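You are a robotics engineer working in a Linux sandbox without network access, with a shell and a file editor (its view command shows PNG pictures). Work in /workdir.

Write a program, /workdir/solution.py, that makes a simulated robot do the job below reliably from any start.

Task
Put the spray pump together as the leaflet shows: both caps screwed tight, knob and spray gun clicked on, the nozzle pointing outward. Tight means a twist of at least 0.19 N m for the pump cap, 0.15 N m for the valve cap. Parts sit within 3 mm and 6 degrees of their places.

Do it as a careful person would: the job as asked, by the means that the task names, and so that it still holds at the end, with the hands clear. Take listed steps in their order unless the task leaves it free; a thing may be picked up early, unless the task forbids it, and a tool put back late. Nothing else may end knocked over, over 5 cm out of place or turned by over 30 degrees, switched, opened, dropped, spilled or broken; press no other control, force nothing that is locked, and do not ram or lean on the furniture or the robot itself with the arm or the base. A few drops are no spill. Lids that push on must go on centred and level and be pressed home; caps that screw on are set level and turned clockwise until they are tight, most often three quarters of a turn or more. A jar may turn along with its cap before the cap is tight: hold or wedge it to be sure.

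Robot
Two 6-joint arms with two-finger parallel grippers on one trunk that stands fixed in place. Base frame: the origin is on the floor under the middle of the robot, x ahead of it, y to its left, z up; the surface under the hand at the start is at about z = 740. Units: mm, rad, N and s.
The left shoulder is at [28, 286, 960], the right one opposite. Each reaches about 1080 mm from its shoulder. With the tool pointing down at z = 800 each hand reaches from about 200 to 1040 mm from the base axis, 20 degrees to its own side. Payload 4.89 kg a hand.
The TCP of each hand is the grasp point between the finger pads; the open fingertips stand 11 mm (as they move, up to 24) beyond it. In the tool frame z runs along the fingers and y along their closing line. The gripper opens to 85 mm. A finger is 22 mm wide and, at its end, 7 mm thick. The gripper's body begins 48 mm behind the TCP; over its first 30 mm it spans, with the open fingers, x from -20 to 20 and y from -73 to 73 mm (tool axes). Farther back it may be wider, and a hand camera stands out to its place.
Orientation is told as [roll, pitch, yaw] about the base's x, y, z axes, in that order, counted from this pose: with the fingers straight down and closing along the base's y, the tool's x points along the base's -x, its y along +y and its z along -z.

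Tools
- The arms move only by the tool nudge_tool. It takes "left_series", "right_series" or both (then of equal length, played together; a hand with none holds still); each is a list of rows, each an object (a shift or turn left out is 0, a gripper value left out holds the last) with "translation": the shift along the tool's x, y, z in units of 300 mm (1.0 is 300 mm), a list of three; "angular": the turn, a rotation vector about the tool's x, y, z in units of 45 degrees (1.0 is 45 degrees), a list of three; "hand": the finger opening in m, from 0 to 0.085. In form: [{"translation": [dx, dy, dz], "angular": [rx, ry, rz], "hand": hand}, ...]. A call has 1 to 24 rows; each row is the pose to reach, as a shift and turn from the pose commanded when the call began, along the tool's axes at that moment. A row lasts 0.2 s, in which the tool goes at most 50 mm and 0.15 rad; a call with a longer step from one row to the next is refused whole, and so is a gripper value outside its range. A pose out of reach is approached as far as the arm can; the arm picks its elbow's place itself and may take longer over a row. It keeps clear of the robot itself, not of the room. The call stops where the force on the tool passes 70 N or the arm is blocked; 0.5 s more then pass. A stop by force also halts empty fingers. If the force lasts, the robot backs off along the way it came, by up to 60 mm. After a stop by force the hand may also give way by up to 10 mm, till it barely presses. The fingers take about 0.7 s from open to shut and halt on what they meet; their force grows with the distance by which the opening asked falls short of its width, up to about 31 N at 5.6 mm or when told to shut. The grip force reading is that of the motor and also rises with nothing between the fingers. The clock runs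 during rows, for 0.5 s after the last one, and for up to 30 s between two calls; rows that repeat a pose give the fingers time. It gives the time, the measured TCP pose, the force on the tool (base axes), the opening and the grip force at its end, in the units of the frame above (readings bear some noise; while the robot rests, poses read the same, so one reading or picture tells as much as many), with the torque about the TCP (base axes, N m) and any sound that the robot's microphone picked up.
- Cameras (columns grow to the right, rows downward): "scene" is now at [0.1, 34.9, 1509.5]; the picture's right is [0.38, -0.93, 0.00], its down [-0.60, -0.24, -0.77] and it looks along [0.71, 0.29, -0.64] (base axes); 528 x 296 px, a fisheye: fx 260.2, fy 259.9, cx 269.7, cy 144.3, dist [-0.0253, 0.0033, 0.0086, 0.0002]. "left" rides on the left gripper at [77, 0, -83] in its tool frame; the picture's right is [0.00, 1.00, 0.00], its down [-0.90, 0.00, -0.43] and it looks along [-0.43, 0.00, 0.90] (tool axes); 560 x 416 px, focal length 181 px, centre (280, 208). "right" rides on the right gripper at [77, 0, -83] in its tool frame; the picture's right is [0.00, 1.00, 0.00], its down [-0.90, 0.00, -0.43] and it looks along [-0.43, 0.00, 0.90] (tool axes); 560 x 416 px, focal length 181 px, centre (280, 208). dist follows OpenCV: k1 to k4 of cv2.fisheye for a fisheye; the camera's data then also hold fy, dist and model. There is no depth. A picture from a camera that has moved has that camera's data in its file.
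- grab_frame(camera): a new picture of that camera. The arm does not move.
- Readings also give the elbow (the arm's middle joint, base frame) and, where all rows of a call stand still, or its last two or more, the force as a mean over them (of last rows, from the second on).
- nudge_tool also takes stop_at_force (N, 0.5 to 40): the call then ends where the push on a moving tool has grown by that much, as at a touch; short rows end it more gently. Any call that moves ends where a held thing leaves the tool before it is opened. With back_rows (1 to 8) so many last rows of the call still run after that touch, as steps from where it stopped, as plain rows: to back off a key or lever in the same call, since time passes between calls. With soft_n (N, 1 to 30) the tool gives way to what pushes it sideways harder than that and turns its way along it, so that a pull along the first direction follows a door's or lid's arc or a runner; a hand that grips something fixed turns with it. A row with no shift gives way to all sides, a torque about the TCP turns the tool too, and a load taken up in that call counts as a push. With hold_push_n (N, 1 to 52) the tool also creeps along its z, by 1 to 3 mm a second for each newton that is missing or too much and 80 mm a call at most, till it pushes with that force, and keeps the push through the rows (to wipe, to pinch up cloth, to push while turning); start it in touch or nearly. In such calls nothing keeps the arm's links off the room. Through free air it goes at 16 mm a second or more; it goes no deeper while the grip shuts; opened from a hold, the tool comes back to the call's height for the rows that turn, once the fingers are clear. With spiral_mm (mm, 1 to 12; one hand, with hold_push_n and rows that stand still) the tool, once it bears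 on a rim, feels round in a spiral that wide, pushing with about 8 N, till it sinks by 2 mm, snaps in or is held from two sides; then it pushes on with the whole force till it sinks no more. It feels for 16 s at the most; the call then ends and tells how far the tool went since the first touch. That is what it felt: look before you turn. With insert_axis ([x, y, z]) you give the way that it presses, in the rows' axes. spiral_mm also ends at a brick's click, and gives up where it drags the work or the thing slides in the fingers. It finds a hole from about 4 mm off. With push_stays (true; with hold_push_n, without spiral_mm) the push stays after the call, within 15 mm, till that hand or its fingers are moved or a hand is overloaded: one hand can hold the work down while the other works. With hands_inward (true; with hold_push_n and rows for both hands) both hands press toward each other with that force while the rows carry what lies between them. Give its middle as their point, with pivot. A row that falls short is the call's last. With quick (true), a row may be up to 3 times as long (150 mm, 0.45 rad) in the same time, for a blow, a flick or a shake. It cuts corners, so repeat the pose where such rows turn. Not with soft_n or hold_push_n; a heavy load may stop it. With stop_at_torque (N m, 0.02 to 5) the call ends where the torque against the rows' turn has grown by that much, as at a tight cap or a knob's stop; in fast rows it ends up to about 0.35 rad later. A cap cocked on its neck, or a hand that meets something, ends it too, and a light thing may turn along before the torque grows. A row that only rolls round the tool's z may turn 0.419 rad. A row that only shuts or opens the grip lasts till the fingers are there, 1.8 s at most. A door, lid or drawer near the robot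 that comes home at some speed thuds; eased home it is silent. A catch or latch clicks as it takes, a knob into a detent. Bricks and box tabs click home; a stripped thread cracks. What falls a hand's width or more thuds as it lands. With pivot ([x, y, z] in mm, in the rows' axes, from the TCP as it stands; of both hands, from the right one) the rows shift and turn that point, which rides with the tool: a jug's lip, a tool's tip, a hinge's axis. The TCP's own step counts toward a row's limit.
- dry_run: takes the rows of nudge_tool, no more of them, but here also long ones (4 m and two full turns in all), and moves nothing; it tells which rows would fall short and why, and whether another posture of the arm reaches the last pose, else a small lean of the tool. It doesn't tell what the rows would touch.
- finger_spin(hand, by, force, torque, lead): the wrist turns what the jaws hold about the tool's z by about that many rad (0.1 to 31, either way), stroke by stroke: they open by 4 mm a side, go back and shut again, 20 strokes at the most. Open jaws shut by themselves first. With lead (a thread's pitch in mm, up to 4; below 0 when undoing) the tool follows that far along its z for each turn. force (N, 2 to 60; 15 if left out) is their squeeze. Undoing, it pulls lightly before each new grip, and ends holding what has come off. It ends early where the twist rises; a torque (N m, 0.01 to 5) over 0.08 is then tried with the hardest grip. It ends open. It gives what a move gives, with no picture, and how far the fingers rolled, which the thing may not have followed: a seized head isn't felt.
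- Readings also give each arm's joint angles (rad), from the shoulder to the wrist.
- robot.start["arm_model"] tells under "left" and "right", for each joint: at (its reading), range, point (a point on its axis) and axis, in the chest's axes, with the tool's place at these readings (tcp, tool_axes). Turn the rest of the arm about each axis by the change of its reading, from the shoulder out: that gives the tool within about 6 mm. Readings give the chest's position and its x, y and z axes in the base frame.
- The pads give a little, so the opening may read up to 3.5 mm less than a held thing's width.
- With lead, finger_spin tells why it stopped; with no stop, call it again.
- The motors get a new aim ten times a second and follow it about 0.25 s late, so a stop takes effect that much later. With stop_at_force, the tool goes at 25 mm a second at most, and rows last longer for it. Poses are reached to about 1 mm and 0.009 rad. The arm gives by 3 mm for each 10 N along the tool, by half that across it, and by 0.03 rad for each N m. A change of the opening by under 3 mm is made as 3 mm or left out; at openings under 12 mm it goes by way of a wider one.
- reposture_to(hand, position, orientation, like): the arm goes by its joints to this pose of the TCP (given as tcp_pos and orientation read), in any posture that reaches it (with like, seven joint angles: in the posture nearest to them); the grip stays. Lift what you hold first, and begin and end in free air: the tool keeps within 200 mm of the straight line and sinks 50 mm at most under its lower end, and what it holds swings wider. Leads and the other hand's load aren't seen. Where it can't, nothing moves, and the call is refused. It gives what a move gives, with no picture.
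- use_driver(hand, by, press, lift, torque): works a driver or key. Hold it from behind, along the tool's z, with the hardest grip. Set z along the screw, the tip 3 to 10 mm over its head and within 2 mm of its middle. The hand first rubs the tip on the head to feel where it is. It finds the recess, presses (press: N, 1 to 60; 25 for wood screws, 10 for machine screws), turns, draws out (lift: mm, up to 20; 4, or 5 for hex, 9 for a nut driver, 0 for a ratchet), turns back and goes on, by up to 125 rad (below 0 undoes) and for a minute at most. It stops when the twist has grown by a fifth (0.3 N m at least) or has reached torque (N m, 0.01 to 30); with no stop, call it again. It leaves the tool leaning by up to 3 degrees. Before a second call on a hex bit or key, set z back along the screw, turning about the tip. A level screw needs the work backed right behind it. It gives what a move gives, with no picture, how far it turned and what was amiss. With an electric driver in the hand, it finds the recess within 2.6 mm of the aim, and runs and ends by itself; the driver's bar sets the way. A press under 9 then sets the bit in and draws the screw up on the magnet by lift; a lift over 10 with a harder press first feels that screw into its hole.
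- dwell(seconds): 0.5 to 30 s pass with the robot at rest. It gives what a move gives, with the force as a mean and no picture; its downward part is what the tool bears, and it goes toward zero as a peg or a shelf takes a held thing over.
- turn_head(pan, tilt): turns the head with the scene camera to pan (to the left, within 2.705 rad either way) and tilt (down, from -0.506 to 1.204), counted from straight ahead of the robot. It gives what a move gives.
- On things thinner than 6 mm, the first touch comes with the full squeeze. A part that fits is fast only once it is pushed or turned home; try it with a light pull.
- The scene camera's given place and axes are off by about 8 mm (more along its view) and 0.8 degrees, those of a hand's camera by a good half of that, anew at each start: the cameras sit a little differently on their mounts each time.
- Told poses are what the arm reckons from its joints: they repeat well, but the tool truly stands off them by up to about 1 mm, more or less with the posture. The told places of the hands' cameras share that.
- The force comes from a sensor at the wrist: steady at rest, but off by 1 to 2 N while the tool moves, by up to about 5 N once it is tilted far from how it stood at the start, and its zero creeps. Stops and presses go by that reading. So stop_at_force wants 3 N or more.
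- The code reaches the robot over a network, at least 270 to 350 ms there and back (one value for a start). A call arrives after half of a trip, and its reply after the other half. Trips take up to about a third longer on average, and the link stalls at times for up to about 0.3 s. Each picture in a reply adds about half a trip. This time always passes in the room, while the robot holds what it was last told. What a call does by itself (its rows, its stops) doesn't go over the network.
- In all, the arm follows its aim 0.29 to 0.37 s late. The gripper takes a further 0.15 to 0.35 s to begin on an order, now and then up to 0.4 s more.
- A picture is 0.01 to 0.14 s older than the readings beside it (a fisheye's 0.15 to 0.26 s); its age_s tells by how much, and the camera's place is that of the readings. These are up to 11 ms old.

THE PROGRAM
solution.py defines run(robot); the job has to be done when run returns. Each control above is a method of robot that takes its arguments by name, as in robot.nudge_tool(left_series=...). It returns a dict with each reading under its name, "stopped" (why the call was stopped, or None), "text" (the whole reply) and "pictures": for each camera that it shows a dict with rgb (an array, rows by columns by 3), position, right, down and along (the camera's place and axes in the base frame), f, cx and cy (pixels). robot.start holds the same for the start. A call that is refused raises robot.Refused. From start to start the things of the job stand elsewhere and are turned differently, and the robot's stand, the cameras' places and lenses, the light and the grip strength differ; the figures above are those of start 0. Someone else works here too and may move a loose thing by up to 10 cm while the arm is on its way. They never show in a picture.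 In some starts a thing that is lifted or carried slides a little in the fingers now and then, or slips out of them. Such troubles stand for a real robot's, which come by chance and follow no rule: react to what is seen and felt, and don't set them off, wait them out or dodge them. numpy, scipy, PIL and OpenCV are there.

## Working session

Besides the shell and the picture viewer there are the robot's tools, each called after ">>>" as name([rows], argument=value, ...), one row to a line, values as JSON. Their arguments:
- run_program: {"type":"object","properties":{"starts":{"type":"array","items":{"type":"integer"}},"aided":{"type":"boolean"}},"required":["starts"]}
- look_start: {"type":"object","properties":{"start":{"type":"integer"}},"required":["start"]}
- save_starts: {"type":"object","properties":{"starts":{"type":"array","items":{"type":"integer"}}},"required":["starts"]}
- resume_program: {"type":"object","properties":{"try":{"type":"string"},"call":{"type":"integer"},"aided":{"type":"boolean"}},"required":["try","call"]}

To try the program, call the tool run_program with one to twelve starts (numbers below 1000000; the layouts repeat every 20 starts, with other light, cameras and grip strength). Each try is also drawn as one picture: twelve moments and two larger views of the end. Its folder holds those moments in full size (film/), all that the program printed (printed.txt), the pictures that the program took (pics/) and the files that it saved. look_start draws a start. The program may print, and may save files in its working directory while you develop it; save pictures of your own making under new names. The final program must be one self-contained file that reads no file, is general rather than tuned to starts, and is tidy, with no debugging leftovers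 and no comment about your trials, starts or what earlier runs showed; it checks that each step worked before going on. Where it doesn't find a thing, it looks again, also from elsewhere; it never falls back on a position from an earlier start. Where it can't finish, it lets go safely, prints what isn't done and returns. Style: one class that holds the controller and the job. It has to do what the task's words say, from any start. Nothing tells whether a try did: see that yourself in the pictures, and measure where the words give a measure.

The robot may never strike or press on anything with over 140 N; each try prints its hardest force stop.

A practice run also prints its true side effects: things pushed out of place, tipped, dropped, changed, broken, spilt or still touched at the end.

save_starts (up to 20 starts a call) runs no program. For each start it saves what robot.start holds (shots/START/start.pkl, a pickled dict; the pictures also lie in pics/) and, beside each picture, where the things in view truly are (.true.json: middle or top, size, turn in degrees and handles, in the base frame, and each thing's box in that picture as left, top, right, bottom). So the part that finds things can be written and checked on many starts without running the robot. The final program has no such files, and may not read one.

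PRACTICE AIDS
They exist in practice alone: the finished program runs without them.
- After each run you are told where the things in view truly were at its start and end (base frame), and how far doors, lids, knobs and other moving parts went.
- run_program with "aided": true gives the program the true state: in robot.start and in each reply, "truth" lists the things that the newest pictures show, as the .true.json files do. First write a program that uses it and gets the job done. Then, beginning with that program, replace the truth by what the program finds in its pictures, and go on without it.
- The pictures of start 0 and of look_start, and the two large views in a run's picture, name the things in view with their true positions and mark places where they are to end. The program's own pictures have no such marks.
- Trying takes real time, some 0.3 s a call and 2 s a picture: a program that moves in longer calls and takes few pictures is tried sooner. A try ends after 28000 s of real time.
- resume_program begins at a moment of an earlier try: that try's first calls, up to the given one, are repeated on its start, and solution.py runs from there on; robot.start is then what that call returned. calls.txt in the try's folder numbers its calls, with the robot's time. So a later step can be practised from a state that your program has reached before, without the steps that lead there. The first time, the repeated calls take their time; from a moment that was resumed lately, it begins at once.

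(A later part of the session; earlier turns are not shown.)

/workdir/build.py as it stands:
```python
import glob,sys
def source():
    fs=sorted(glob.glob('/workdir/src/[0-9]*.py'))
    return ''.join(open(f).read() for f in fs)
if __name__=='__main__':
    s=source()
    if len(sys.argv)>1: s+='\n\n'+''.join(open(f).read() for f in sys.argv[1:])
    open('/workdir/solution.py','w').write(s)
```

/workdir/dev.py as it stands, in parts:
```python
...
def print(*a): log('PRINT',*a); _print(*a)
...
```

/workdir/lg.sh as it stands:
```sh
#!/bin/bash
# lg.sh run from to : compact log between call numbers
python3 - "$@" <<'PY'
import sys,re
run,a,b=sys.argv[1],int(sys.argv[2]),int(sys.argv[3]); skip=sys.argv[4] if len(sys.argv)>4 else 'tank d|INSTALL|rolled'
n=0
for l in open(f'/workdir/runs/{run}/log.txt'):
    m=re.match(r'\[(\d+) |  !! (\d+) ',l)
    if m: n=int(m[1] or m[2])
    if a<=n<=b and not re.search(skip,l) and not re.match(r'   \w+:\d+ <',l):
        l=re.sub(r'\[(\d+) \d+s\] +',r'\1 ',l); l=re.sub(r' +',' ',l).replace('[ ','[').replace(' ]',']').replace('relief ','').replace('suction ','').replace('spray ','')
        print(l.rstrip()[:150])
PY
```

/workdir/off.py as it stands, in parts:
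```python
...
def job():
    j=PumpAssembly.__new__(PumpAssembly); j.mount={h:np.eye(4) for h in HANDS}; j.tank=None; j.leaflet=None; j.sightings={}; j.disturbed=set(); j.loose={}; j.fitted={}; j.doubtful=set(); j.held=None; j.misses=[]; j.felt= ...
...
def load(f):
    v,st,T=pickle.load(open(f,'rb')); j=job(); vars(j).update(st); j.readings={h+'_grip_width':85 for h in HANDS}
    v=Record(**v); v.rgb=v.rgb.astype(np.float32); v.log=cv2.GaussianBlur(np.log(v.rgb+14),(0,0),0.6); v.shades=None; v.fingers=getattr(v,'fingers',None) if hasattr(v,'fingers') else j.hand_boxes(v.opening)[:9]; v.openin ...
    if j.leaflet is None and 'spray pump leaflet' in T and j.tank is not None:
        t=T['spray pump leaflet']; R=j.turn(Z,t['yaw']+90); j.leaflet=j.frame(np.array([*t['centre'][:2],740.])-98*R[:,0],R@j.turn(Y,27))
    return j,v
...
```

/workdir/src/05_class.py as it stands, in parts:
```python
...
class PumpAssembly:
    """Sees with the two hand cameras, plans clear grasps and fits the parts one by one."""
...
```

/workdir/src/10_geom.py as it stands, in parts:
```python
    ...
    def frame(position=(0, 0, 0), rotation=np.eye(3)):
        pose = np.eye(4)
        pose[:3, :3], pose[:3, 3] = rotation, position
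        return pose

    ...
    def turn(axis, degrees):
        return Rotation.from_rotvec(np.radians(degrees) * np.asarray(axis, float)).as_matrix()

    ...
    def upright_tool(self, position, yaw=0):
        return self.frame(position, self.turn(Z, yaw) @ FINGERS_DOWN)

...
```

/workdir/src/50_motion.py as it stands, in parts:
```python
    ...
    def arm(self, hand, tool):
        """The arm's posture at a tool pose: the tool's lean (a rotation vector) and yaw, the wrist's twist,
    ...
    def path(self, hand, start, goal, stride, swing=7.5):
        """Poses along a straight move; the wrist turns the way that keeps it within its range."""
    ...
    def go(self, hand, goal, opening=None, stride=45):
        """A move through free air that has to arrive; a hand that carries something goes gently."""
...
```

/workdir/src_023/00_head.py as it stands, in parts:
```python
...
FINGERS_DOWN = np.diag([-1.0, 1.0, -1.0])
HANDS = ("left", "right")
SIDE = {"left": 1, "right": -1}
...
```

```bash
cd /workdir; ./lg.sh 025_start224 0 300 | head -90; sed -n 1,75p runs/025_start224/calls.txt | cut -c1-170
```

```text
16 touch [-0.4 0. 12.4] F [-0.1, 0.2, 0.8]
16 rise 0.4 valve
17 cal left [-0.4 -0.5 0.3] yaw -0.11 [-2.4 -0.4 -2.5]
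33 touch [0.2 -0.1 13.1] F [-0.2, 0.0, 1.4]
33 rise 1.1 valve
34 cal right [0. 0.6 0.7] yaw -0.33 [0.4 2.5 -3.7]
51 search piston 10 merit 0.64 0.64 0.65 [57.4 289.1 -0.1] err [-0.9 -0.6 1.1] tilt 0.0/0 3.2s
51 search tube 10 merit 0.72 0.86 0.60 [59.9 -201.6 0.2] err [-1.1 -0.4 0.9] tilt 0.8/0 0.2s
51 search knob 10 merit 0.82 0.95 0.71 [-100.5 -290.4 0.1] err [-1.1 -1.2 0.8] tilt 0.0/0 3.2s
51 search gun 10 merit 0.75 0.83 0.68 [-3.6 -329.5 17.] err [-1.7 0.8 1.8] tilt 90.4/90 yaw -105.4/-105.0 7.7s
51 search valve cap 10 merit 0.78 0.87 0.70 [132.1 -310.3 -0.] err [-1.6 0.5 0.7] tilt 0.0/0 2.9s
51 search gasket 10 merit 0.56 0.58 0.51 [58.4 344.6 0.] err [-0.6 -0.1 0.7] tilt 0.0/0 3.5s
51 search barrel 10 merit 0.63 0.70 0.56 [-136. 275.2 0.1] err [-0.4 -0.4 0.8] tilt 0.0/0 3.2s
51 search pump cap 10 merit 0.55 0.61 0.49 [-106.1 364.8 -0.] err [-1. -1. 0.7] tilt 0.0/0 2.7s
51 search valve 10 merit 0.59 0.67 0.52 [-108.7 -233. 0.] err [-2. -1.7 0.7] tilt 0.0/0 2.9s
51 search piston 10 merit 0.64 0.64 0.65 [57.4 289.1 -0.1] err [-0.9 -0.6 1.1] tilt 0.0/0 14.9s
51 search gasket 10 merit 0.91 0.92 0.90 [58.1 344. -0.] err [-1. -0.7 0.7] tilt 0.0/0 3.4s
51 search barrel 10 merit 0.63 0.70 0.56 [-136. 275.2 0.1] err [-0.4 -0.4 0.8] tilt 0.0/0 11.1s
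51 search pump cap 10 merit 0.73 0.86 0.61 [-106.3 365.1 -0.] err [-1.2 -0.7 0.7] tilt 0.0/0 8.4s
51 search valve 10 merit 0.59 0.67 0.52 [-108.7 -233. 0.] err [-2. -1.7 0.7] tilt 0.0/0 8.3s
52 plan valve right top 0 yaw 45 [-0. -0. 0.] room 11.3 open 32
54 search valve 4 merit 0.59 0.66 0.52 [-108.6 -233.6 0.] err [-2. -2.3 0.7] tilt 0.0/0 6.2s
56 search valve 5 merit 0.53 0.80 0.36 [-2.4 64.2 112.] err [106. 294.8 112.7] tilt 0.0/0 7.0s
56 REPLAN valve 2
61 search valve 2 merit 0.42 0.48 0.53 [-107.2 -230.9 0.] err [-0.5 0.3 0.7] tilt 0.0/0 4.8s
61 search valve 2 merit 0.42 0.48 0.53 [-107.2 -230.9 0.] err [-0.5 0.3 0.7] tilt 0.0/0 5.0s
78 search valve 10 merit 0.57 0.63 0.67 [-107.9 -230.8 2.8] err [-1. 1. 3.5] tilt 2.5/0 8.8s
78 search valve 10 merit 0.57 0.63 0.67 [-107.9 -230.8 2.8] err [-1. 1. 3.5] tilt 2.5/0 9.2s
79 plan valve right top 0 yaw 30 [-2.3 0.9 0.] room 10.2 open 32
81 search valve 4 merit 0.57 0.63 0.67 [-107.8 -230.9 2.9] err [-0.8 0.9 3.6] tilt 2.5/0 6.0s
83 search valve 5 merit 0.51 0.63 0.56 [-107.5 -230.9 3.] err [-0.6 0.9 3.6] tilt 2.5/0 6.7s
87 take valve right w 12.5 [-0.5 0. 42.6] err [0.2 0.1 3.7] tilt 2.3/0
90 TOSS valve [-57.2 -223.6 71.6] tilt 73
 !! 92 247.5 stopped in row 2 (right hand): the arm was blocked (arm near the robot's body); the commanded pose is now the measured one
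 !! 92 247.5 right hand out of reach, approached as far as the arm can: row 1 (row 1: the arm would meet the robot's body; short by 14.0 mm and 0.0 ra
PRINT valve: the right hand did not get where it was sent
 !! 93 249.8 stopped in row 1 (right hand): the force on the tool passed its limit at 140 N (the readings are from after the stop); the commanded pose
 !! 94 251.4 right hand out of reach, approached as far as the arm can: row 2 (row 2: the arm would meet the robot's body; short by 25.0 mm and 0.0 ra
 !! 95 254.7 stopped in row 2 (right hand): the force on the tool passed its limit at 106 N (the readings are from after the stop); the commanded pose
PRINT valve: the right hand did not get where it was sent
 !! 96 259.0 stopped in row 1 (right hand): the force on the tool passed its limit at 151 N (the readings are from after the stop); the commanded pose
 !! 97 262.7 stopped in row 3 (right hand): the force on the tool passed its limit at 131 N (the readings are from after the stop); the commanded pose
 !! 97 262.7 right hand out of reach, approached as far as the arm can: row 2 (row 2: the arm would meet the robot's body; short by 9.0 mm and 0.0 rad
PRINT valve: the right hand did not get where it was sent
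 !! 98 265.4 stopped in row 1 (right hand): the force on the tool passed its limit at 117 N (the readings are from after the stop); the commanded pose
 !! 99 267.6 stopped in row 3 (right hand): the force on the tool passed its limit at 143 N (the readings are from after the stop); the commanded pose
 !! 99 267.6 right hand out of reach, approached as far as the arm can: row 2 (row 2: the arm would meet the robot's body; short by 8.0 mm and 0.0 rad
PRINT valve: the right hand did not get where it was sent
 !! 101 272.1 stopped in row 1 (right hand): the arm was blocked (arm near the robot's body); the commanded pose is now the measured one
PRINT valve: the right hand did not get where it was sent
 !! 102 273.3 stopped in row 1 (right hand): the force on the tool passed its limit at 136 N (the readings are from after the stop); the commanded pos
 !! 103 275.7 right hand out of reach, approached as far as the arm can: row 2 (row 2: the arm would meet the robot's body; short by 20.0 mm and 0.0 r
 !! 104 277.0 stopped in row 1 (right hand): the arm was blocked (arm near the robot's body); the commanded pose is now the measured one
 !! 104 277.0 right hand out of reach, approached as far as the arm can: row 1 (row 1: the arm would meet the robot's body; short by 19.0 mm and 0.017
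PRINT valve: the right hand did not get where it was sent
 !! 105 278.6 stopped in row 1 (right hand): the force on the tool passed its limit at 159 N (the readings are from after the stop); the commanded pos
 !! 106 280.7 right hand out of reach, approached as far as the arm can: row 3 (row 3: the arm would meet the robot's body; short by 8.0 mm and 0.0 ra
 !! 108 285.4 right hand out of reach, approached as far as the arm can: row 2 (row 2: the arm would meet the robot's body; short by 8.0 mm and 0.035 
112 GONE tube err [-189.1 -4.4 0.9] tilt 0.8/0
112 GONE knob err [-216.1 36.8 0.8] tilt 0.0/0
112 GONE gun err [-219.7 18.8 1.8] tilt 90.4/90 yaw -105.4/-92.0
112 GONE valve cap err [-238.6 -26.5 12.7] tilt 0.0/90
112 search tube 2 merit 0.42 0.49 0.37 [267.4 -195.6 -12.] err [17.6 -0.3 -11.3] tilt 0.7/0 7.8s
112 search knob 2 merit 0.76 0.81 0.71 [115.8 -326. 0.1] err [-0.1 0. 0.8] tilt 0.0/0 5.5s
112 search gun 2 merit 0.60 0.64 0.56 [222.7 -341.3 5.4] err [10. -2.6 -10.] tilt 89.9/90 yaw -90.7/-92.0 8.2s
112 search valve cap 2 merit 0.48 0.65 0.44 [88.9 320.4 12.9] err [-264.3 605. 11.8] tilt 89.4/90 3.1s
112 search valve 2 merit 0.56 0.57 0.65 [103.9 -288. 6.1] err [-0.7 -1.1 -0.1] tilt 89.5/90 4.3s
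112 search tube 2 merit 0.42 0.49 0.37 [267.4 -195.6 -12.] err [17.6 -0.3 -11.3] tilt 0.7/0 8.5s
112 search gun 2 merit 0.60 0.64 0.56 [222.7 -341.3 5.4] err [10. -2.6 -10.] tilt 89.9/90 yaw -90.7/-92.0 9.4s
112 search valve cap 2 merit 0.48 0.65 0.44 [88.9 320.4 12.9] err [-264.3 605. 11.8] tilt 89.4/90 2.9s
112 search valve 2 merit 0.56 0.57 0.65 [103.9 -288. 6.1] err [-0.7 -1.1 -0.1] tilt 89.5/90 5.0s
112 plan valve right foot 78 yaw -49 [-6.1 -12. 0.] room 3.4 open 32
114 search tube 1 merit 0.47 0.57 0.39 [266.9 -191.9 -12.] err [17.2 3. -11.3] tilt 0.6/0 0.5s
114 search tube 1 merit 0.47 0.57 0.39 [266.9 -191.9 -12.] err [17.2 3. -11.3] tilt 0.6/0 0.5s
114 search valve 3 merit 0.48 0.49 0.58 [107.5 -290.8 29.8] err [-7.1 7.2 8.5] tilt 180.0/90 6.0s
114 REPLAN valve 1
114 plan valve right None 0 yaw -80 [-0. -0. 0.] room 5.4 open 32
116 search valve 4 merit 0.49 0.53 0.54 [107.7 -291.1 29.8] err [-7. 7. 8.5] tilt 180.0/90 7.1s
118 search valve 5 merit 0.57 0.65 0.59 [104.4 -288.8 6.5] err [1.3 -0.3 0.3] tilt 89.7/90 7.3s
118 REPLAN valve 2
118 plan valve right None 72 yaw -41 [-11.7 -13.7 0.] room 6.4 open 32
121 search valve 5 merit 0.58 0.65 0.60 [104.5 -288.4 7.9] err [1.2 -0.1 1.5] tilt 90.4/90 7.6s
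123 search valve 5 merit 0.56 0.63 0.59 [104.7 -289.3 6.4] err [1.4 -1.1 -0.1] tilt 90.5/90 8.1s
127 take valve right w 12.9 [-2.2 0.2 21.7] err [1. 0. 1.2] tilt 91.0/91
127 SETDOWN valve None
131 feel False foot [-30.9 -311.1 -5.3] F [-0.6, 0.3, 0.7] [738.0, 754.0]
133 NOROOM valve
PRINT valve: there is no room to grasp it
139 search valve 2 merit 0.42 0.39 0.45 [122.6 -219.9 0.] err [143.4 100. 21.7] tilt 0.0/90 5.2s
139 search valve 2 merit 0.42 0.39 0.45 [122.6 -219.9 0.] err [143.4 100. 21.7] tilt 0.0/90 5.1s
1 2.4 s nudge_tool
2 5.1 s nudge_tool
3 5.5 s grab_frame
4 9.1 s nudge_tool
5 9.4 s grab_frame
6 11.1 s nudge_tool
7 11.4 s grab_frame
8 15.4 s nudge_tool
9 15.7 s grab_frame
10 19.4 s nudge_tool
11 19.8 s grab_frame
12 23.7 s nudge_tool
13 24.0 s grab_frame
14 28.3 s nudge_tool
15 30.1 s nudge_tool
16 32.7 s nudge_tool
17 34.8 s nudge_tool
18 38.4 s nudge_tool
19 41.3 s nudge_tool
20 41.7 s grab_frame
21 45.6 s nudge_tool
22 46.0 s grab_frame
23 47.7 s nudge_tool
24 48.0 s grab_frame
25 51.8 s nudge_tool
26 52.1 s grab_frame
27 55.8 s nudge_tool
28 56.1 s grab_frame
29 59.9 s nudge_tool
30 60.2 s grab_frame
31 64.4 s nudge_tool
32 66.2 s nudge_tool
33 68.7 s nudge_tool
34 70.9 s nudge_tool
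35 73.1 s nudge_tool
36 73.4 s grab_frame
37 75.8 s nudge_tool
38 76.1 s grab_frame
39 78.3 s nudge_tool
40 78.6 s grab_frame
41 81.2 s nudge_tool
42 81.5 s grab_frame
43 84.7 s nudge_tool
44 87.3 s nudge_tool
45 87.6 s grab_frame
46 90.0 s nudge_tool
47 90.3 s grab_frame
48 92.5 s nudge_tool
49 92.8 s grab_frame
50 95.4 s nudge_tool
51 95.7 s grab_frame
52 128.8 s nudge_tool
53 131.5 s nudge_tool
54 131.8 s grab_frame
55 140.8 s nudge_tool
56 141.2 s grab_frame
57 150.4 s nudge_tool
58 153.0 s nudge_tool
59 153.3 s grab_frame
60 155.2 s nudge_tool
61 155.6 s grab_frame
62 167.5 s nudge_tool
63 167.9 s grab_frame
64 170.2 s nudge_tool
65 170.6 s grab_frame
66 172.7 s nudge_tool
67 173.1 s grab_frame
68 175.6 s nudge_tool
69 176.0 s grab_frame
70 179.2 s nudge_tool
71 181.8 s nudge_tool
72 182.1 s grab_frame
73 184.5 s nudge_tool
74 184.8 s grab_frame
75 186.9 s nudge_toolException ignored on flushing sys.stdout:
BrokenPipeError: [Errno 32] Broken pipe
```

View /workdir/runs/025_start224/film.png

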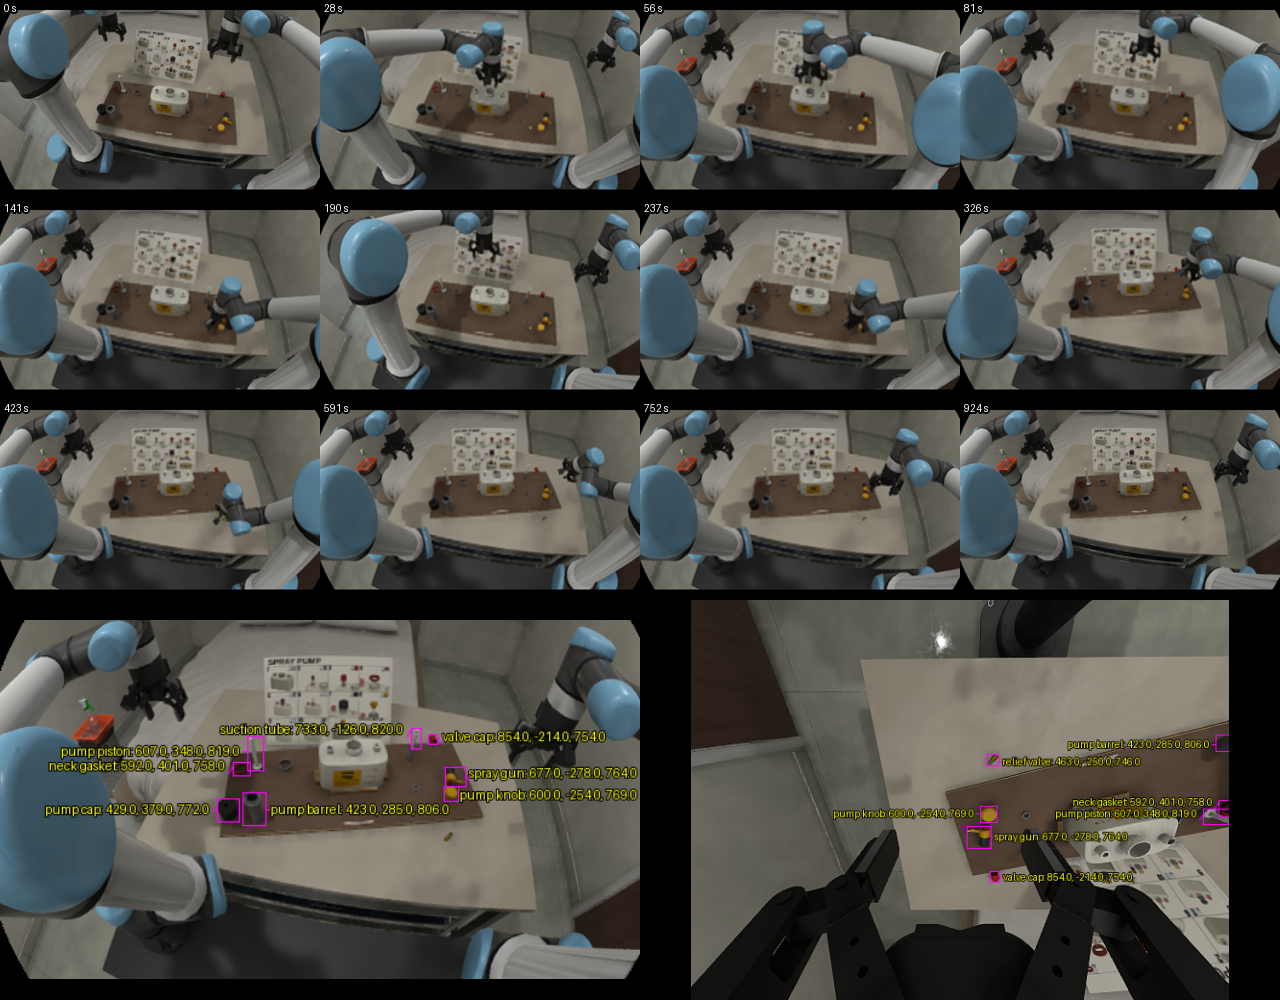

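```bash
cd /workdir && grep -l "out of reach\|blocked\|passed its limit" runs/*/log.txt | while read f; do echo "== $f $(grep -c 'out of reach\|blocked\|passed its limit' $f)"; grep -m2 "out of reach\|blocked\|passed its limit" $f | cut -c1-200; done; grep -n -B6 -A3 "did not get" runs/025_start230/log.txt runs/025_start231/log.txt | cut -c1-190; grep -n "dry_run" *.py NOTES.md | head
```

```text
== runs/009_start3/log.txt 1
  !! 107.8 stopped in row 4 (right hand): the force on the tool passed its limit at 96 N (the readings are from after the stop); the commanded pose is now the measured one
== runs/011_start6/log.txt 2
  !! 413 958.5 stopped in row 5 (right hand): the force on the tool passed its limit at 70 N (the readings are from after the stop); the commanded pose is now the measured one
  !! 468 1046.6 stopped in row 5 (right hand): the force on the tool passed its limit at 97 N (the readings are from after the stop); the commanded pose is now the measured one
== runs/012_start7/log.txt 3
  !! 360 875.7 right hand out of reach, approached as far as the arm can: row 10 (row 10: joint 3 at its end (1 is at the shoulder); short by 14.0 mm and 0.0 rad)
  !! 361 876.9 right hand out of reach, approached as far as the arm can: row 1 (row 1: joint 3 at its end (1 is at the shoulder); short by 7.0 mm and 0.0 rad)
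== runs/015_start15/log.txt 3
  !! 63 161.8 right hand out of reach, approached as far as the arm can: row 12 (row 12: joint 3 at its end (1 is at the shoulder); short by 24.0 mm and 0.035 rad)
  !! 64 163.0 right hand out of reach, approached as far as the arm can: row 1 (row 1: joint 3 at its end (1 is at the shoulder); short by 21.0 mm and 0.035 rad)
== runs/016_start24/log.txt 6
  !! 97 247.8 right hand out of reach, approached as far as the arm can: row 2 (row 2: the arm would meet the robot's body; short by 4.0 mm and 0.0 rad)
  !! 98 249.0 right hand out of reach, approached as far as the arm can: row 1 (row 1: the arm would meet the robot's body; short by 12.0 mm and 0.0 rad)
== runs/025_start224/log.txt 19
  !! 92 247.5 stopped in row 2 (right hand): the arm was blocked (arm near the robot's body); the commanded pose is now the measured one
  !! 92 247.5 right hand out of reach, approached as far as the arm can: row 1 (row 1: the arm would meet the robot's body; short by 14.0 mm and 0.0 rad)
== runs/025_start230/log.txt 4
  !! 174 463.4 left hand out of reach, approached as far as the arm can: row 14 (row 14: the arm would meet the robot's body; short by 7.0 mm and 0.052 rad)
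  !! 175 464.6 left hand out of reach, approached as far as the arm can: row 1 (row 1: the arm would meet the robot's body; short by 12.0 mm and 0.105 rad)
== runs/025_start231/log.txt 3
  !! 409 1090.7 left hand out of reach, approached as far as the arm can: row 5 (row 5: joint 6 at its end (1 is at the shoulder); short by 8.0 mm and 0.017 rad)
  !! 410 1092.1 left hand out of reach, approached as far as the arm can: row 2 (row 2: joint 6 at its end (1 is at the shoulder); short by 12.0 mm and 0.017 rad)
runs/025_start230/log.txt-59-[172 457s]  take gasket left w 9.2 [ 0.2 19.2 29.5] err [0.3 0.3 0.3] tilt 0.1/3
runs/025_start230/log.txt-60-  !! 174 463.4 left hand out of reach, approached as far as the arm can: row 14 (row 14: the arm would meet the robot's body; short by 7.0 mm and 0.052 rad)
runs/025_start230/log.txt-61-  !! 175 464.6 left hand out of reach, approached as far as the arm can: row 1 (row 1: the arm would meet the robot's body; short by 12.0 mm and 0.105 rad)
runs/025_start230/log.txt-62-  !! 176 465.9 left hand out of reach, approached as far as the arm can: row 1 (row 1: the arm would meet the robot's body; short by 12.0 mm and 0.105 rad)
runs/025_start230/log.txt-63-  !! 177 467.1 left hand out of reach, approached as far as the arm can: row 1 (row 1: the arm would meet the robot's body; short by 12.0 mm and 0.105 rad)
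runs/025_start230/log.txt-64-   go:984 < travel:1098 < toss:1945 < insert:1951 < install:1777 < install:1974
runs/025_start230/log.txt:65:PRINT gasket: the left hand did not get where it was sent
runs/025_start230/log.txt-66-[177 467s]  SETDOWN gasket top
runs/025_start230/log.txt-67-[179 474s]  feel True foot [-78.7 279.9   0.2] F [1.0, -0.8, 0.9] [751.0, 766.0]
runs/025_start230/log.txt-68-[181 478s] INSTALL gasket
--
runs/025_start231/log.txt-168-[404 1080s]  held pump cap SLID  [0. 0. 0.] w 56.8 d [-2.2  0.9  1.4] 3.3 err [ 0.4 -4.4  2. ] tilt 89.6/87
runs/025_start231/log.txt-169-[407 1087s]  take pump cap right w 57.1 [-11.6   0.   37. ] err [ 0.  -2.6  0.7] tilt 89.5/87
runs/025_start231/log.txt-170-  !! 409 1090.7 left hand out of reach, approached as far as the arm can: row 5 (row 5: joint 6 at its end (1 is at the shoulder); short by 8.0 mm and 0.017 rad
runs/025_start231/log.txt-171-  !! 410 1092.1 left hand out of reach, approached as far as the arm can: row 2 (row 2: joint 6 at its end (1 is at the shoulder); short by 12.0 mm and 0.017 ra
runs/025_start231/log.txt-172-  !! 411 1093.5 left hand out of reach, approached as far as the arm can: row 2 (row 2: joint 6 at its end (1 is at the shoulder); short by 10.0 mm and 0.035 ra
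runs/025_start231/log.txt-173-   go:984 < hand_over:1486 < hand_over:1958 < install:1776 < install:1974
runs/025_start231/log.txt:174:PRINT pump cap: the left hand did not get where it was sent
runs/025_start231/log.txt-175-[412 1095s]  SETDOWN pump cap top
runs/025_start231/log.txt-176-[417 1115s]  feel True foot [ -79.8 -319.5    2.7] F [0.1, -0.3, 0.6] [752.0, 794.0]
runs/025_start231/log.txt-177-[419 1118s] INSTALL pump cap
body.py:35:    r=robot.dry_run(right_series=[{'translation':[0,0,-3]},{'angular':[0,0,3.9]}]); print(r)
```

```bash
cd /workdir && ./lg.sh 025_start237 0 2000 | grep -n -B12 -A14 "no room to grasp" | head -70; ./lg.sh 025_start226 50 130 | head -40
```

```text
48-128 plan valve cap right foot 90 yaw 57 [-0.2 0.1 0.] room 13.4 open 47
49-130 search valve cap 3 merit 0.81 0.94 0.79 [-94.2 -140.9 14.9] err [-0.4 0.1 1.8] tilt 88.9/90 3.8s
50-132 search valve cap 4 merit 0.73 0.94 0.65 [-93.5 -141.6 14.4] err [0.2 -0.6 1.1] tilt 90.1/90 4.9s
51-136 take valve cap right w 27.2 [1.7 -0. 12.] err [-0. 0.1 -0.3] tilt 88.1/90
52-136 handover [-30. -282.7 100.3] cost 6.2 0 [0. 0. 41.5] giver [44.9 0. -0.] 97 taker [-44.9 -0. 0.] 27 0.7s
53-139 held valve cap [-0.9 0.8 0.1] w 27.2 d [-0.1 0.6 -0.6] 0.1 err [0.2 -0.9 -0.2] tilt 44.8/47
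54-142 held valve cap [0.7 -0. -0.7] w 27.2 d [-0.5 -0.4 -1.] 0.3 err [0.5 -0.2 0.8] tilt 45.0/47
55-145 take valve cap left w 27.5 [-0.7 0. 41.7] err [-0. 0.3 0.] tilt 45.1/47
56-151 DROP valve cap [-105.9 1. 62.]
57-PRINT valve cap: it slipped out of the fingers
58-158 search valve cap 2 merit 0.77 0.66 0.90 [-104.6 -40.1 -0.] err [-0.5 -0.8 0.7] tilt 0.0/0 1.7s
59-159 NOROOM valve cap
60:PRINT valve cap: there is no room to grasp it
61-163 search valve cap 2 merit 0.87 0.94 0.96 [-104.3 -40.4 1.8] err [-0.3 -0.9 2.5] tilt 1.3/0 2.6s
62-163 NOROOM valve cap
63:PRINT valve cap: there is no room to grasp it
64-167 search valve cap 2 merit 0.80 0.94 0.97 [-104.1 -40.1 1.8] err [-0.2 -0.5 2.5] tilt 1.3/0 2.6s
65-167 NOROOM valve cap
66:PRINT valve cap: there is no room to grasp it
67-171 search valve cap 2 merit 0.71 0.93 0.96 [-104.4 -40. 1.8] err [-0.5 -0.5 2.5] tilt 1.3/0 3.0s
68-171 NOROOM valve cap
69-171 SHOVE valve cap [-124.5 -70.9 41.7] [0.7 0.7 0.] 11.2
70-181 search valve cap 2 merit 0.88 0.89 0.87 [-84.8 -16.3 0.] err [-0.7 -0.1 0.7] tilt 0.0/0 0.9s
71-181 plan valve cap right top -6 yaw -0 [0. -6. 0.] room 4.2 open 47.6
72-185 search valve cap 4 merit 0.87 0.85 0.89 [-84.6 -16.2 0.1] err [-0.5 0. 0.8] tilt 0.0/0 0.4s
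73-189 take valve cap right w 28.1 [2.1 -0. 33.1] err [-0.3 -0.3 0.8] tilt 0.0/0
74-192 held valve cap [-0.5 0.1 -0.5] w 28.1 d [-0. 0.3 -0.3] 0.1 err [-0.4 -0.6 0.5] tilt 0.1/0
75-196 feel True foot [-0.1 65.7 122.1] F [0.7, 0.6, 1.0] [874.0, 902.0]
76-201 touch [0.3 0.6 12.] F [0.8, -0.9, 0.7]
77-201 rise 0.0 valve cap
78-209 press 6 {} F [0.3, -1.0, 2.8]
79- !! 211 664.6 the twist at the wrist rose to the torque asked for
80-225 TIGHT 0.33 valve cap 12
51 search piston 10 merit 0.57 0.55 0.59 [57.6 292.6 -0.1] err [0.4 1.2 0.9] tilt 0.0/0 3.2s
51 search tube 10 merit 0.72 0.82 0.63 [60.9 -197.5 0.] err [-1.1 1.1 0.5] tilt 0.3/0 0.2s
51 search knob 10 merit 0.86 0.95 0.77 [-112.7 -292.4 -0.] err [-1.1 -0. 0.5] tilt 0.0/0 3.0s
51 search gun 10 merit 0.78 0.82 0.75 [5.1 -345.6 15.6] err [-0.6 -0.2 0.5] tilt 91.0/90 yaw 74.4/74.0 7.9s
51 search valve cap 10 merit 0.82 0.93 0.72 [-140.9 -94.5 0.2] err [-1.2 1.1 0.7] tilt 0.0/0 2.8s
51 search gasket 10 merit 0.78 0.83 0.63 [-169.5 206.4 0.1] err [-1.6 2.4 0.6] tilt 0.0/0 2.8s
51 search barrel 10 merit 0.64 0.73 0.56 [-127.9 9.9 0.1] err [-1.1 0.5 0.6] tilt 0.0/0 3.5s
51 search pump cap 10 merit 0.27 0.34 0.21 [-139.2 15.7 0.] err [23.7 -96.6 0.5] tilt 0.0/0 2.9s
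51 search valve 10 merit 0.46 0.55 0.39 [-1.1 64.6 112.] err [-118.8 383.8 112.5] tilt 0.0/0 2.3s
51 search piston 10 merit 0.57 0.55 0.59 [57.6 292.6 -0.1] err [0.4 1.2 0.9] tilt 0.0/0 15.3s
51 search barrel 10 merit 0.64 0.73 0.56 [-127.9 9.9 0.1] err [-1.1 0.5 0.6] tilt 0.0/0 17.8s
51 search pump cap 10 merit 0.76 0.80 0.73 [-165.1 114. 0.] err [-1.2 1.9 0.5] tilt 0.0/0 11.6s
51 search valve 10 merit 0.46 0.55 0.39 [-1.1 64.6 112.] err [-118.8 383.8 112.5] tilt 0.0/0 8.0s
55 rise -12.2 valve
PRINT valve: it is not in its place
61 search valve 2 merit 0.00 NONE 5.4s
61 search valve 2 merit 0.00 NONE 5.7s
78 search valve 10 merit 0.17 0.48 0.06 [-229.3 229.8 -12.] err [-345.1 551.4 -11.5] tilt 0.0/0 8.0s
78 search valve 10 merit 0.17 0.48 0.06 [-229.3 229.8 -12.] err [-345.1 551.4 -11.5] tilt 0.0/0 7.4s
95 search valve 8 merit 0.53 0.47 0.60 [120.9 -318.5 -0.] err [-0.8 -0.5 0.5] tilt 0.0/0 6.0s
95 search valve 8 merit 0.53 0.47 0.60 [120.9 -318.5 -0.] err [-0.8 -0.5 0.5] tilt 0.0/0 6.5s
96 plan valve right top 0 yaw 0 [-0. -0. 0.] room 25.0 open 32
98 search valve 4 merit 0.60 0.54 0.66 [121.1 -318.7 -0.] err [-0.6 -0.8 0.5] tilt 0.0/0 5.4s
100 search valve 5 merit 0.60 0.59 0.62 [121.9 -318.9 0.] err [0.2 -1. 0.5] tilt 0.0/0 7.2s
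104 take valve right w 12.4 [0.1 0. 42.8] err [0.3 -0.4 0.5] tilt 0.3/1
111 held valve [-0.8 -0.2 -0.3] w 12.4 d [-0.2 -0.5 -1.] 0.1 err [0.2 -0.7 1.3] tilt 0.0/0
113 feel True foot [0.3 66.5 112.9] F [0.4, 0.2, 1.9] [864.0, 894.0]
118 touch [0.2 0.1 11.6] F [-0.3, -0.4, 1.1]
118 rise -0.4 valve
123 inspect valve [0.2 66.3 112.] err [1. -0.7 0.5] tilt 0.0/0 [864.0, 894.0] 0.58 0.27
123 plan valve cap right top 0 yaw 30 [-0. 0. 0.] room 22.0 open 47.6
```

```bash
cd /workdir && cat > /tmp/am.py <<'EOF'
import pickle,glob,numpy as np
s=pickle.load(open(sorted(glob.glob('/workdir/shots/*/start.pkl'))[0],'rb'))
for h in ('left','right'):
    m=s['arm_model'][h]
    print(h,{k:v for k,v in m.items() if k!='joints'} if isinstance(m,dict) else '')
    for j in m['joints']: print('  ',j)
EOF
python3 /tmp/am.py; ./lg.sh 016_start24 85 105; ./lg.sh 025_start231 395 412
```

```text
left {'at': [0.23248, 0.06475, 0.0, 1.54723, 1.61199, 1.57062, 0.23318], 'range': [[-2.96706, 2.96706], [-1.65806, 1.95477], [0.0, 0.0], [0.03491, 2.86234], [-1.15192, 4.76475], [-2.96706, 2.96706], [-3.05433, 3.05433]], 'point': [[60.0, 420.0, 0.0], [28.2, 285.7, 0.0], [28.2, 285.7, 0.0], [85.1, 406.9, 424.1], [466.3, 316.6, 408.0], [437.0, 193.0, 408.0], [534.3, 170.0, 308.0]], 'axis': [[0.0, 0.0, -1.0], [0.2304, 0.9731, 0.0], [0.0, 0.0, 0.0], [0.2304, 0.9731, 0.0], [-0.2304, -0.9731, 0.0], [0.9731, -0.2304, 0.0], [0.0001, 0.0002, 1.0]], 'slides': [False, False, False, False, False, False, False], 'tcp': [534.3, 169.9, 165.9], 'tool_axes': [[-1.0, -0.0007, 0.0001], [-0.0007, 1.0, -0.0002], [-0.0001, -0.0002, -1.0]]}
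86 inspect valve [0.1 66.2 112.] err [-0.4 0.3 0.2] tilt 0.0/0 [864.0, 894.0] 0.72 0.30
86 plan valve cap right top 0 yaw 0 [-0. -0. 0.] room 25.0 open 47.6
94 take valve cap right w 27.5 [-0.3 -0. 33.] err [-0.3 0.1 -0.9] tilt 0.2/0
 !! 97 247.8 right hand out of reach, approached as far as the arm can: row 2 (row 2: the arm would meet the robot's body; short by 4.0 mm and 0.0 rad
 !! 98 249.0 right hand out of reach, approached as far as the arm can: row 1 (row 1: the arm would meet the robot's body; short by 12.0 mm and 0.0 ra
 !! 99 250.1 right hand out of reach, approached as far as the arm can: row 1 (row 1: the arm would meet the robot's body; short by 12.0 mm and 0.0 ra
PRINT valve cap: the right hand did not get where it was sent
99 SETDOWN valve cap top
103 feel True foot [70. -320. -0.4] F [0.1, 1.0, 0.9] [752.0, 780.0]
105 plan valve cap right top 0 yaw 0 [-0.2 -0.2 0.] room 25.0 open 47.6
397 take pump cap left w 56.8 [3.5 0. 6.4] err [-0.3 -0.1 1.1] tilt 179.9/180
397 handover [-28.1 225.4 184.7] cost 13.2 25 [2.7 -4.6 38.4] giver [-66.4 -0. 0.] -147 taker [66.4 0. -0.] 23 1.5s
401 held pump cap TRUESLIDE [1.8 -1.3 -2.] w 56.8 d [-0.6 -0.1 0.1] 1.5 err [-0.3 -1.9 1.1] tilt 87.7/87
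404 held pump cap SLID [0. 0. 0.] w 56.8 d [-2.2 0.9 1.4] 3.3 err [0.4 -4.4 2.] tilt 89.6/87
407 take pump cap right w 57.1 [-11.6 0. 37.] err [0. -2.6 0.7] tilt 89.5/87
 !! 409 1090.7 left hand out of reach, approached as far as the arm can: row 5 (row 5: joint 6 at its end (1 is at the shoulder); short by 8.0 mm and 
 !! 410 1092.1 left hand out of reach, approached as far as the arm can: row 2 (row 2: joint 6 at its end (1 is at the shoulder); short by 12.0 mm and
 !! 411 1093.5 left hand out of reach, approached as far as the arm can: row 2 (row 2: joint 6 at its end (1 is at the shoulder); short by 10.0 mm and
PRINT pump cap: the left hand did not get where it was sent
412 SETDOWN pump cap topTraceback (most recent call last):
  File "/tmp/am.py", line 6, in <module>
    for j in m['joints']: print('  ',j)
             ~^^^^^^^^^^
KeyError: 'joints'
```

```bash
cd /workdir && cat > dr.py <<'EOF'
import pickle,time
def run(robot):
    j=PumpAssembly(robot); rng=np.random.default_rng(1); out=[]
    j.go("right",j.upright_tool((560,-400,1060))); j.go("left",j.upright_tool((560,400,1060)))
    t0=time.time()
    for k in range(2600):
        h=HANDS[k%2]; s=SIDE[h]
        while True:
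            pos=np.array([rng.uniform(220,560),s*rng.uniform(-90,520),rng.uniform(755,1010)])
            tilt=rng.choice([0,rng.uniform(0,40),rng.uniform(0,70)]); az=rng.uniform(0,360)
            T=j.frame(pos,j.turn(j.turn(Z,az)@X,tilt)@j.turn(Z,rng.uniform(-180,180))@FINGERS_DOWN)
            if j.arm(h,T).reaches: break
        P=j.path(h,j.tool[h],T,60,20)[-24:]; steps=np.linalg.inv(j.tool[h])@np.array(P)
        rows=[{"translation":(st[:3,3]/300).tolist(),"angular":(Rotation.from_matrix(st[:3,:3]).as_rotvec(degrees=True)/45).tolist()} for st in steps]
        try: r=robot.dry_run(**{h+"_series":rows})
        except robot.Refused as e: r={'text':'REFUSED '+str(e)}
        out.append((h,T,len(rows),r['text']))
        if k<3: print({a:b for a,b in r.items()})
        if k%100==99: pickle.dump(out,open('dry.pkl','wb'))
        if time.time()-t0>1500: break
    pickle.dump(out,open('dry.pkl','wb')); print(len(out),time.time()-t0)
EOF
python3 build.py dr.py
```

```text
(no output)
```

>>> run_program(starts=[224], aided=true)

```text
start 224: the program ran to its end; ended at 870 s after 2602 calls; force stops 0; side effects: none; picture: runs/026_start224/film.png
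truly, at the start (base frame, mm): neck gasket middle [546.0, 415.0, 758.0], turned -10.0 degrees; pump barrel middle [351.0, 347.0, 806.0], turned 99.0 degrees; pump piston middle [545.0, 360.0, 819.0], turned -90.0 degrees; suction tube middle [545.0, -130.0, 820.0], turned -90.0 degrees; relief valve middle [377.0, -160.0, 767.0], turned 122.0 degrees; pump cap middle [382.0, 437.0, 772.0], turned -10.0 degrees; pump knob middle [384.0, -218.0, 769.0], turned 95.0 degrees; spray gun middle [447.0, -269.0, 764.0], turned -105.0 degrees; valve cap middle [617.0, -241.0, 766.0], turned -73.0 degrees; pump tank middle [485.0, 70.0, 820.0], turned -90.0 degrees; spray pump leaflet middle [798.0, 142.0, 873.0], turned -95.0 degrees; spray pump board middle [465.0, 70.0, 776.0], turned -90.0 degrees
truly, at the end (base frame, mm): neck gasket middle [546.0, 415.0, 758.0], turned -10.0 degrees; pump barrel middle [351.0, 347.0, 806.0], turned 99.0 degrees; pump piston middle [545.0, 360.0, 819.0], turned -90.0 degrees; suction tube middle [545.0, -130.0, 820.0], turned -90.0 degrees; relief valve middle [377.0, -160.0, 767.0], turned 122.0 degrees; pump cap middle [382.0, 437.0, 772.0], turned -10.0 degrees; pump knob middle [384.0, -218.0, 769.0], turned 95.0 degrees; spray gun middle [447.0, -269.0, 764.0], turned -105.0 degrees; valve cap middle [617.0, -241.0, 766.0], turned -73.0 degrees; spray pump leaflet middle [798.0, 142.0, 873.0], turned -95.0 degrees; pump tank middle [485.0, 70.0, 820.0], turned -90.0 degrees
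57.0, 57.0, 40.0], 'yaw': -10.0, 'tilt': 0, 'foot_top_z': [752.0, 792.0]}, {'name': 'pump knob', 'centre': [384.0, -218.0, 769.0], 'size': [42.0, 42.0, 34.0], 'yaw': 95.0, 'tilt': 0, 'foot_top_z': [752.0, 786.0]}, {'name': 'spray gun', 'centre': [447.0, -269.0, 764.0], 'size': [68.0, 31.0, 61.0], 'yaw': -105.0, 'tilt': 90, 'foot_top_z': [743.0, 785.0]}, {'name': 'valve cap', 'centre': [617.0, -241.0, 766.0], 'size': [28.0, 28.0, 28.0], 'yaw': -73.0, 'tilt': 0, 'foot_top_z': [752.0, 780.0]}, {'name': 'spray pump leaflet', 'centre': [798.0, 142.0, 873.0], 'size': [420.0, 193.0, 265.0], 'yaw': -95.0, 'tilt': 0, 'foot_top_z': [740.0, 1005.0]}, {'name': 'pump tank', 'centre': [485.0, 70.0, 820.0], 'size': [192.0, 104.0, 136.0], 'yaw': -90.0, 'tilt': 0, 'foot_top_z': [752.0, 888.0]}], 'pictures': {}}
{'stopped': None, 'text': 'every row is in reach', 'every row is in reach': '', 'truth': [{'name': 'neck gasket', 'centre': [546.0, 415.0, 758.0], 'size': [48.0, 48.0, 12.0], 'yaw': -10.0, 'tilt': 0, 'foot_top_z': [752.0, 764.0]}, {'name': 'pump barrel', 'centre': [351.0, 347.0, 806.0], 'size': [48.0, 48.0, 108.0], 'yaw': 99.0, 'tilt': 0, 'foot_top_z': [752.0, 860.0]}, {'name': 'pump piston', 'centre': [545.0, 360.0, 819.0], 'size': [28.0, 28.0, 135.0], 'yaw': -90.0, 'tilt': 0, 'foot_top_z': [752.0, 887.0]}, {'name': 'suction tube', 'centre': [545.0, -130.0, 820.0], 'size': [21.0, 21.0, 136.0], 'yaw': -90.0, 'tilt': 0, 'foot_top_z': [752.0, 888.0]}, {'name': 'relief valve', 'centre': [377.0, -160.0, 767.0], 'size': [13.0, 13.0, 30.0], 'yaw': 122.0, 'tilt': 0, 'foot_top_z': [752.0, 782.0]}, {'name': 'pump cap', 'centre': [382.0, 437.0, 772.0], 'size': [57.0, 57.0, 40.0], 'yaw': -10.0, 'tilt': 0, 'foot_top_z': [752.0, 792.0]}, {'name': 'pump knob', 'centre': [384.0, -218.0, 769.0],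 'size': [42.0, 42.0, 34.0], 'yaw': 95.0, 'tilt': 0, 'foot_top_z': [752.0, 786.0]}, {'name': 'spray gun', 'centre': [447.0, -269.0, 764.0], 'size': [68.0, 31.0, 61.0], 'yaw': -105.0, 'tilt': 90, 'foot_top_z': [743.0, 785.0]}, {'name': 'valve cap', 'centre': [617.0, -241.0, 766.0], 'size': [28.0, 28.0, 28.0], 'yaw': -73.0, 'tilt': 0, 'foot_top_z': [752.0, 780.0]}, {'name': 'spray pump leaflet', 'centre': [798.0, 142.0, 873.0], 'size': [420.0, 193.0, 265.0], 'yaw': -95.0, 'tilt': 0, 'foot_top_z': [740.0, 1005.0]}, {'name': 'pump tank', 'centre': [485.0, 70.0, 820.0], 'size': [192.0, 104.0, 136.0], 'yaw': -90.0, 'tilt': 0, 'foot_top_z': [752.0, 888.0]}], 'pictures': {}}
2600 1156.9801557064056
```

```bash
cd /workdir && cat > t25.py <<'EOF'
from off import *
import re,collections
D=pickle.load(open('runs/026_start224/dry.pkl','rb')); j=job()
C=collections.Counter(); ex={}
for h,T,n,t in D:
    k=tuple(sorted(set(re.findall(r"row \d+: ([^;]*);",t)))) or (t[:40],)
    C[k]+=1; ex.setdefault(k,t)
for k,c in C.most_common(): print(c,k,'\n     ',ex[k][:420])
EOF
python3 t25.py
```

```text
2460 ('every row is in reach',) 
      every row is in reach
69 ("the arm would meet the robot's body",) 
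      left hand would fall short: row 8, 9 (row 8: the arm would meet the robot's body; short by 14.0 mm and 0.035 rad; no clear posture reaches the last pose from here; it does with the tool turned by [-0.209, 0.105, -0.122] rad about the base axes)
69 ('joint 6 at its end (1 is at the shoulder)',) 
      right hand would fall short: row 10, 11 (row 10: joint 6 at its end (1 is at the shoulder); short by 7.0 mm and 0.785 rad; another posture of the arm reaches the last pose)
1 ('joint 4 at its end (1 is at the shoulder)',) 
      left hand would fall short: row 11 (row 11: joint 4 at its end (1 is at the shoulder); short by 8.0 mm and 0.07 rad; another posture of the arm reaches the last pose)
1 ('the arm would meet the other arm',) 
      right hand would fall short: row 10, 11 (row 10: the arm would meet the other arm; short by 23.0 mm and 0.052 rad; no clear posture reaches the last pose from here; it does with the tool turned by [0.175, 0.192, 0.017] rad about the base axes)
```

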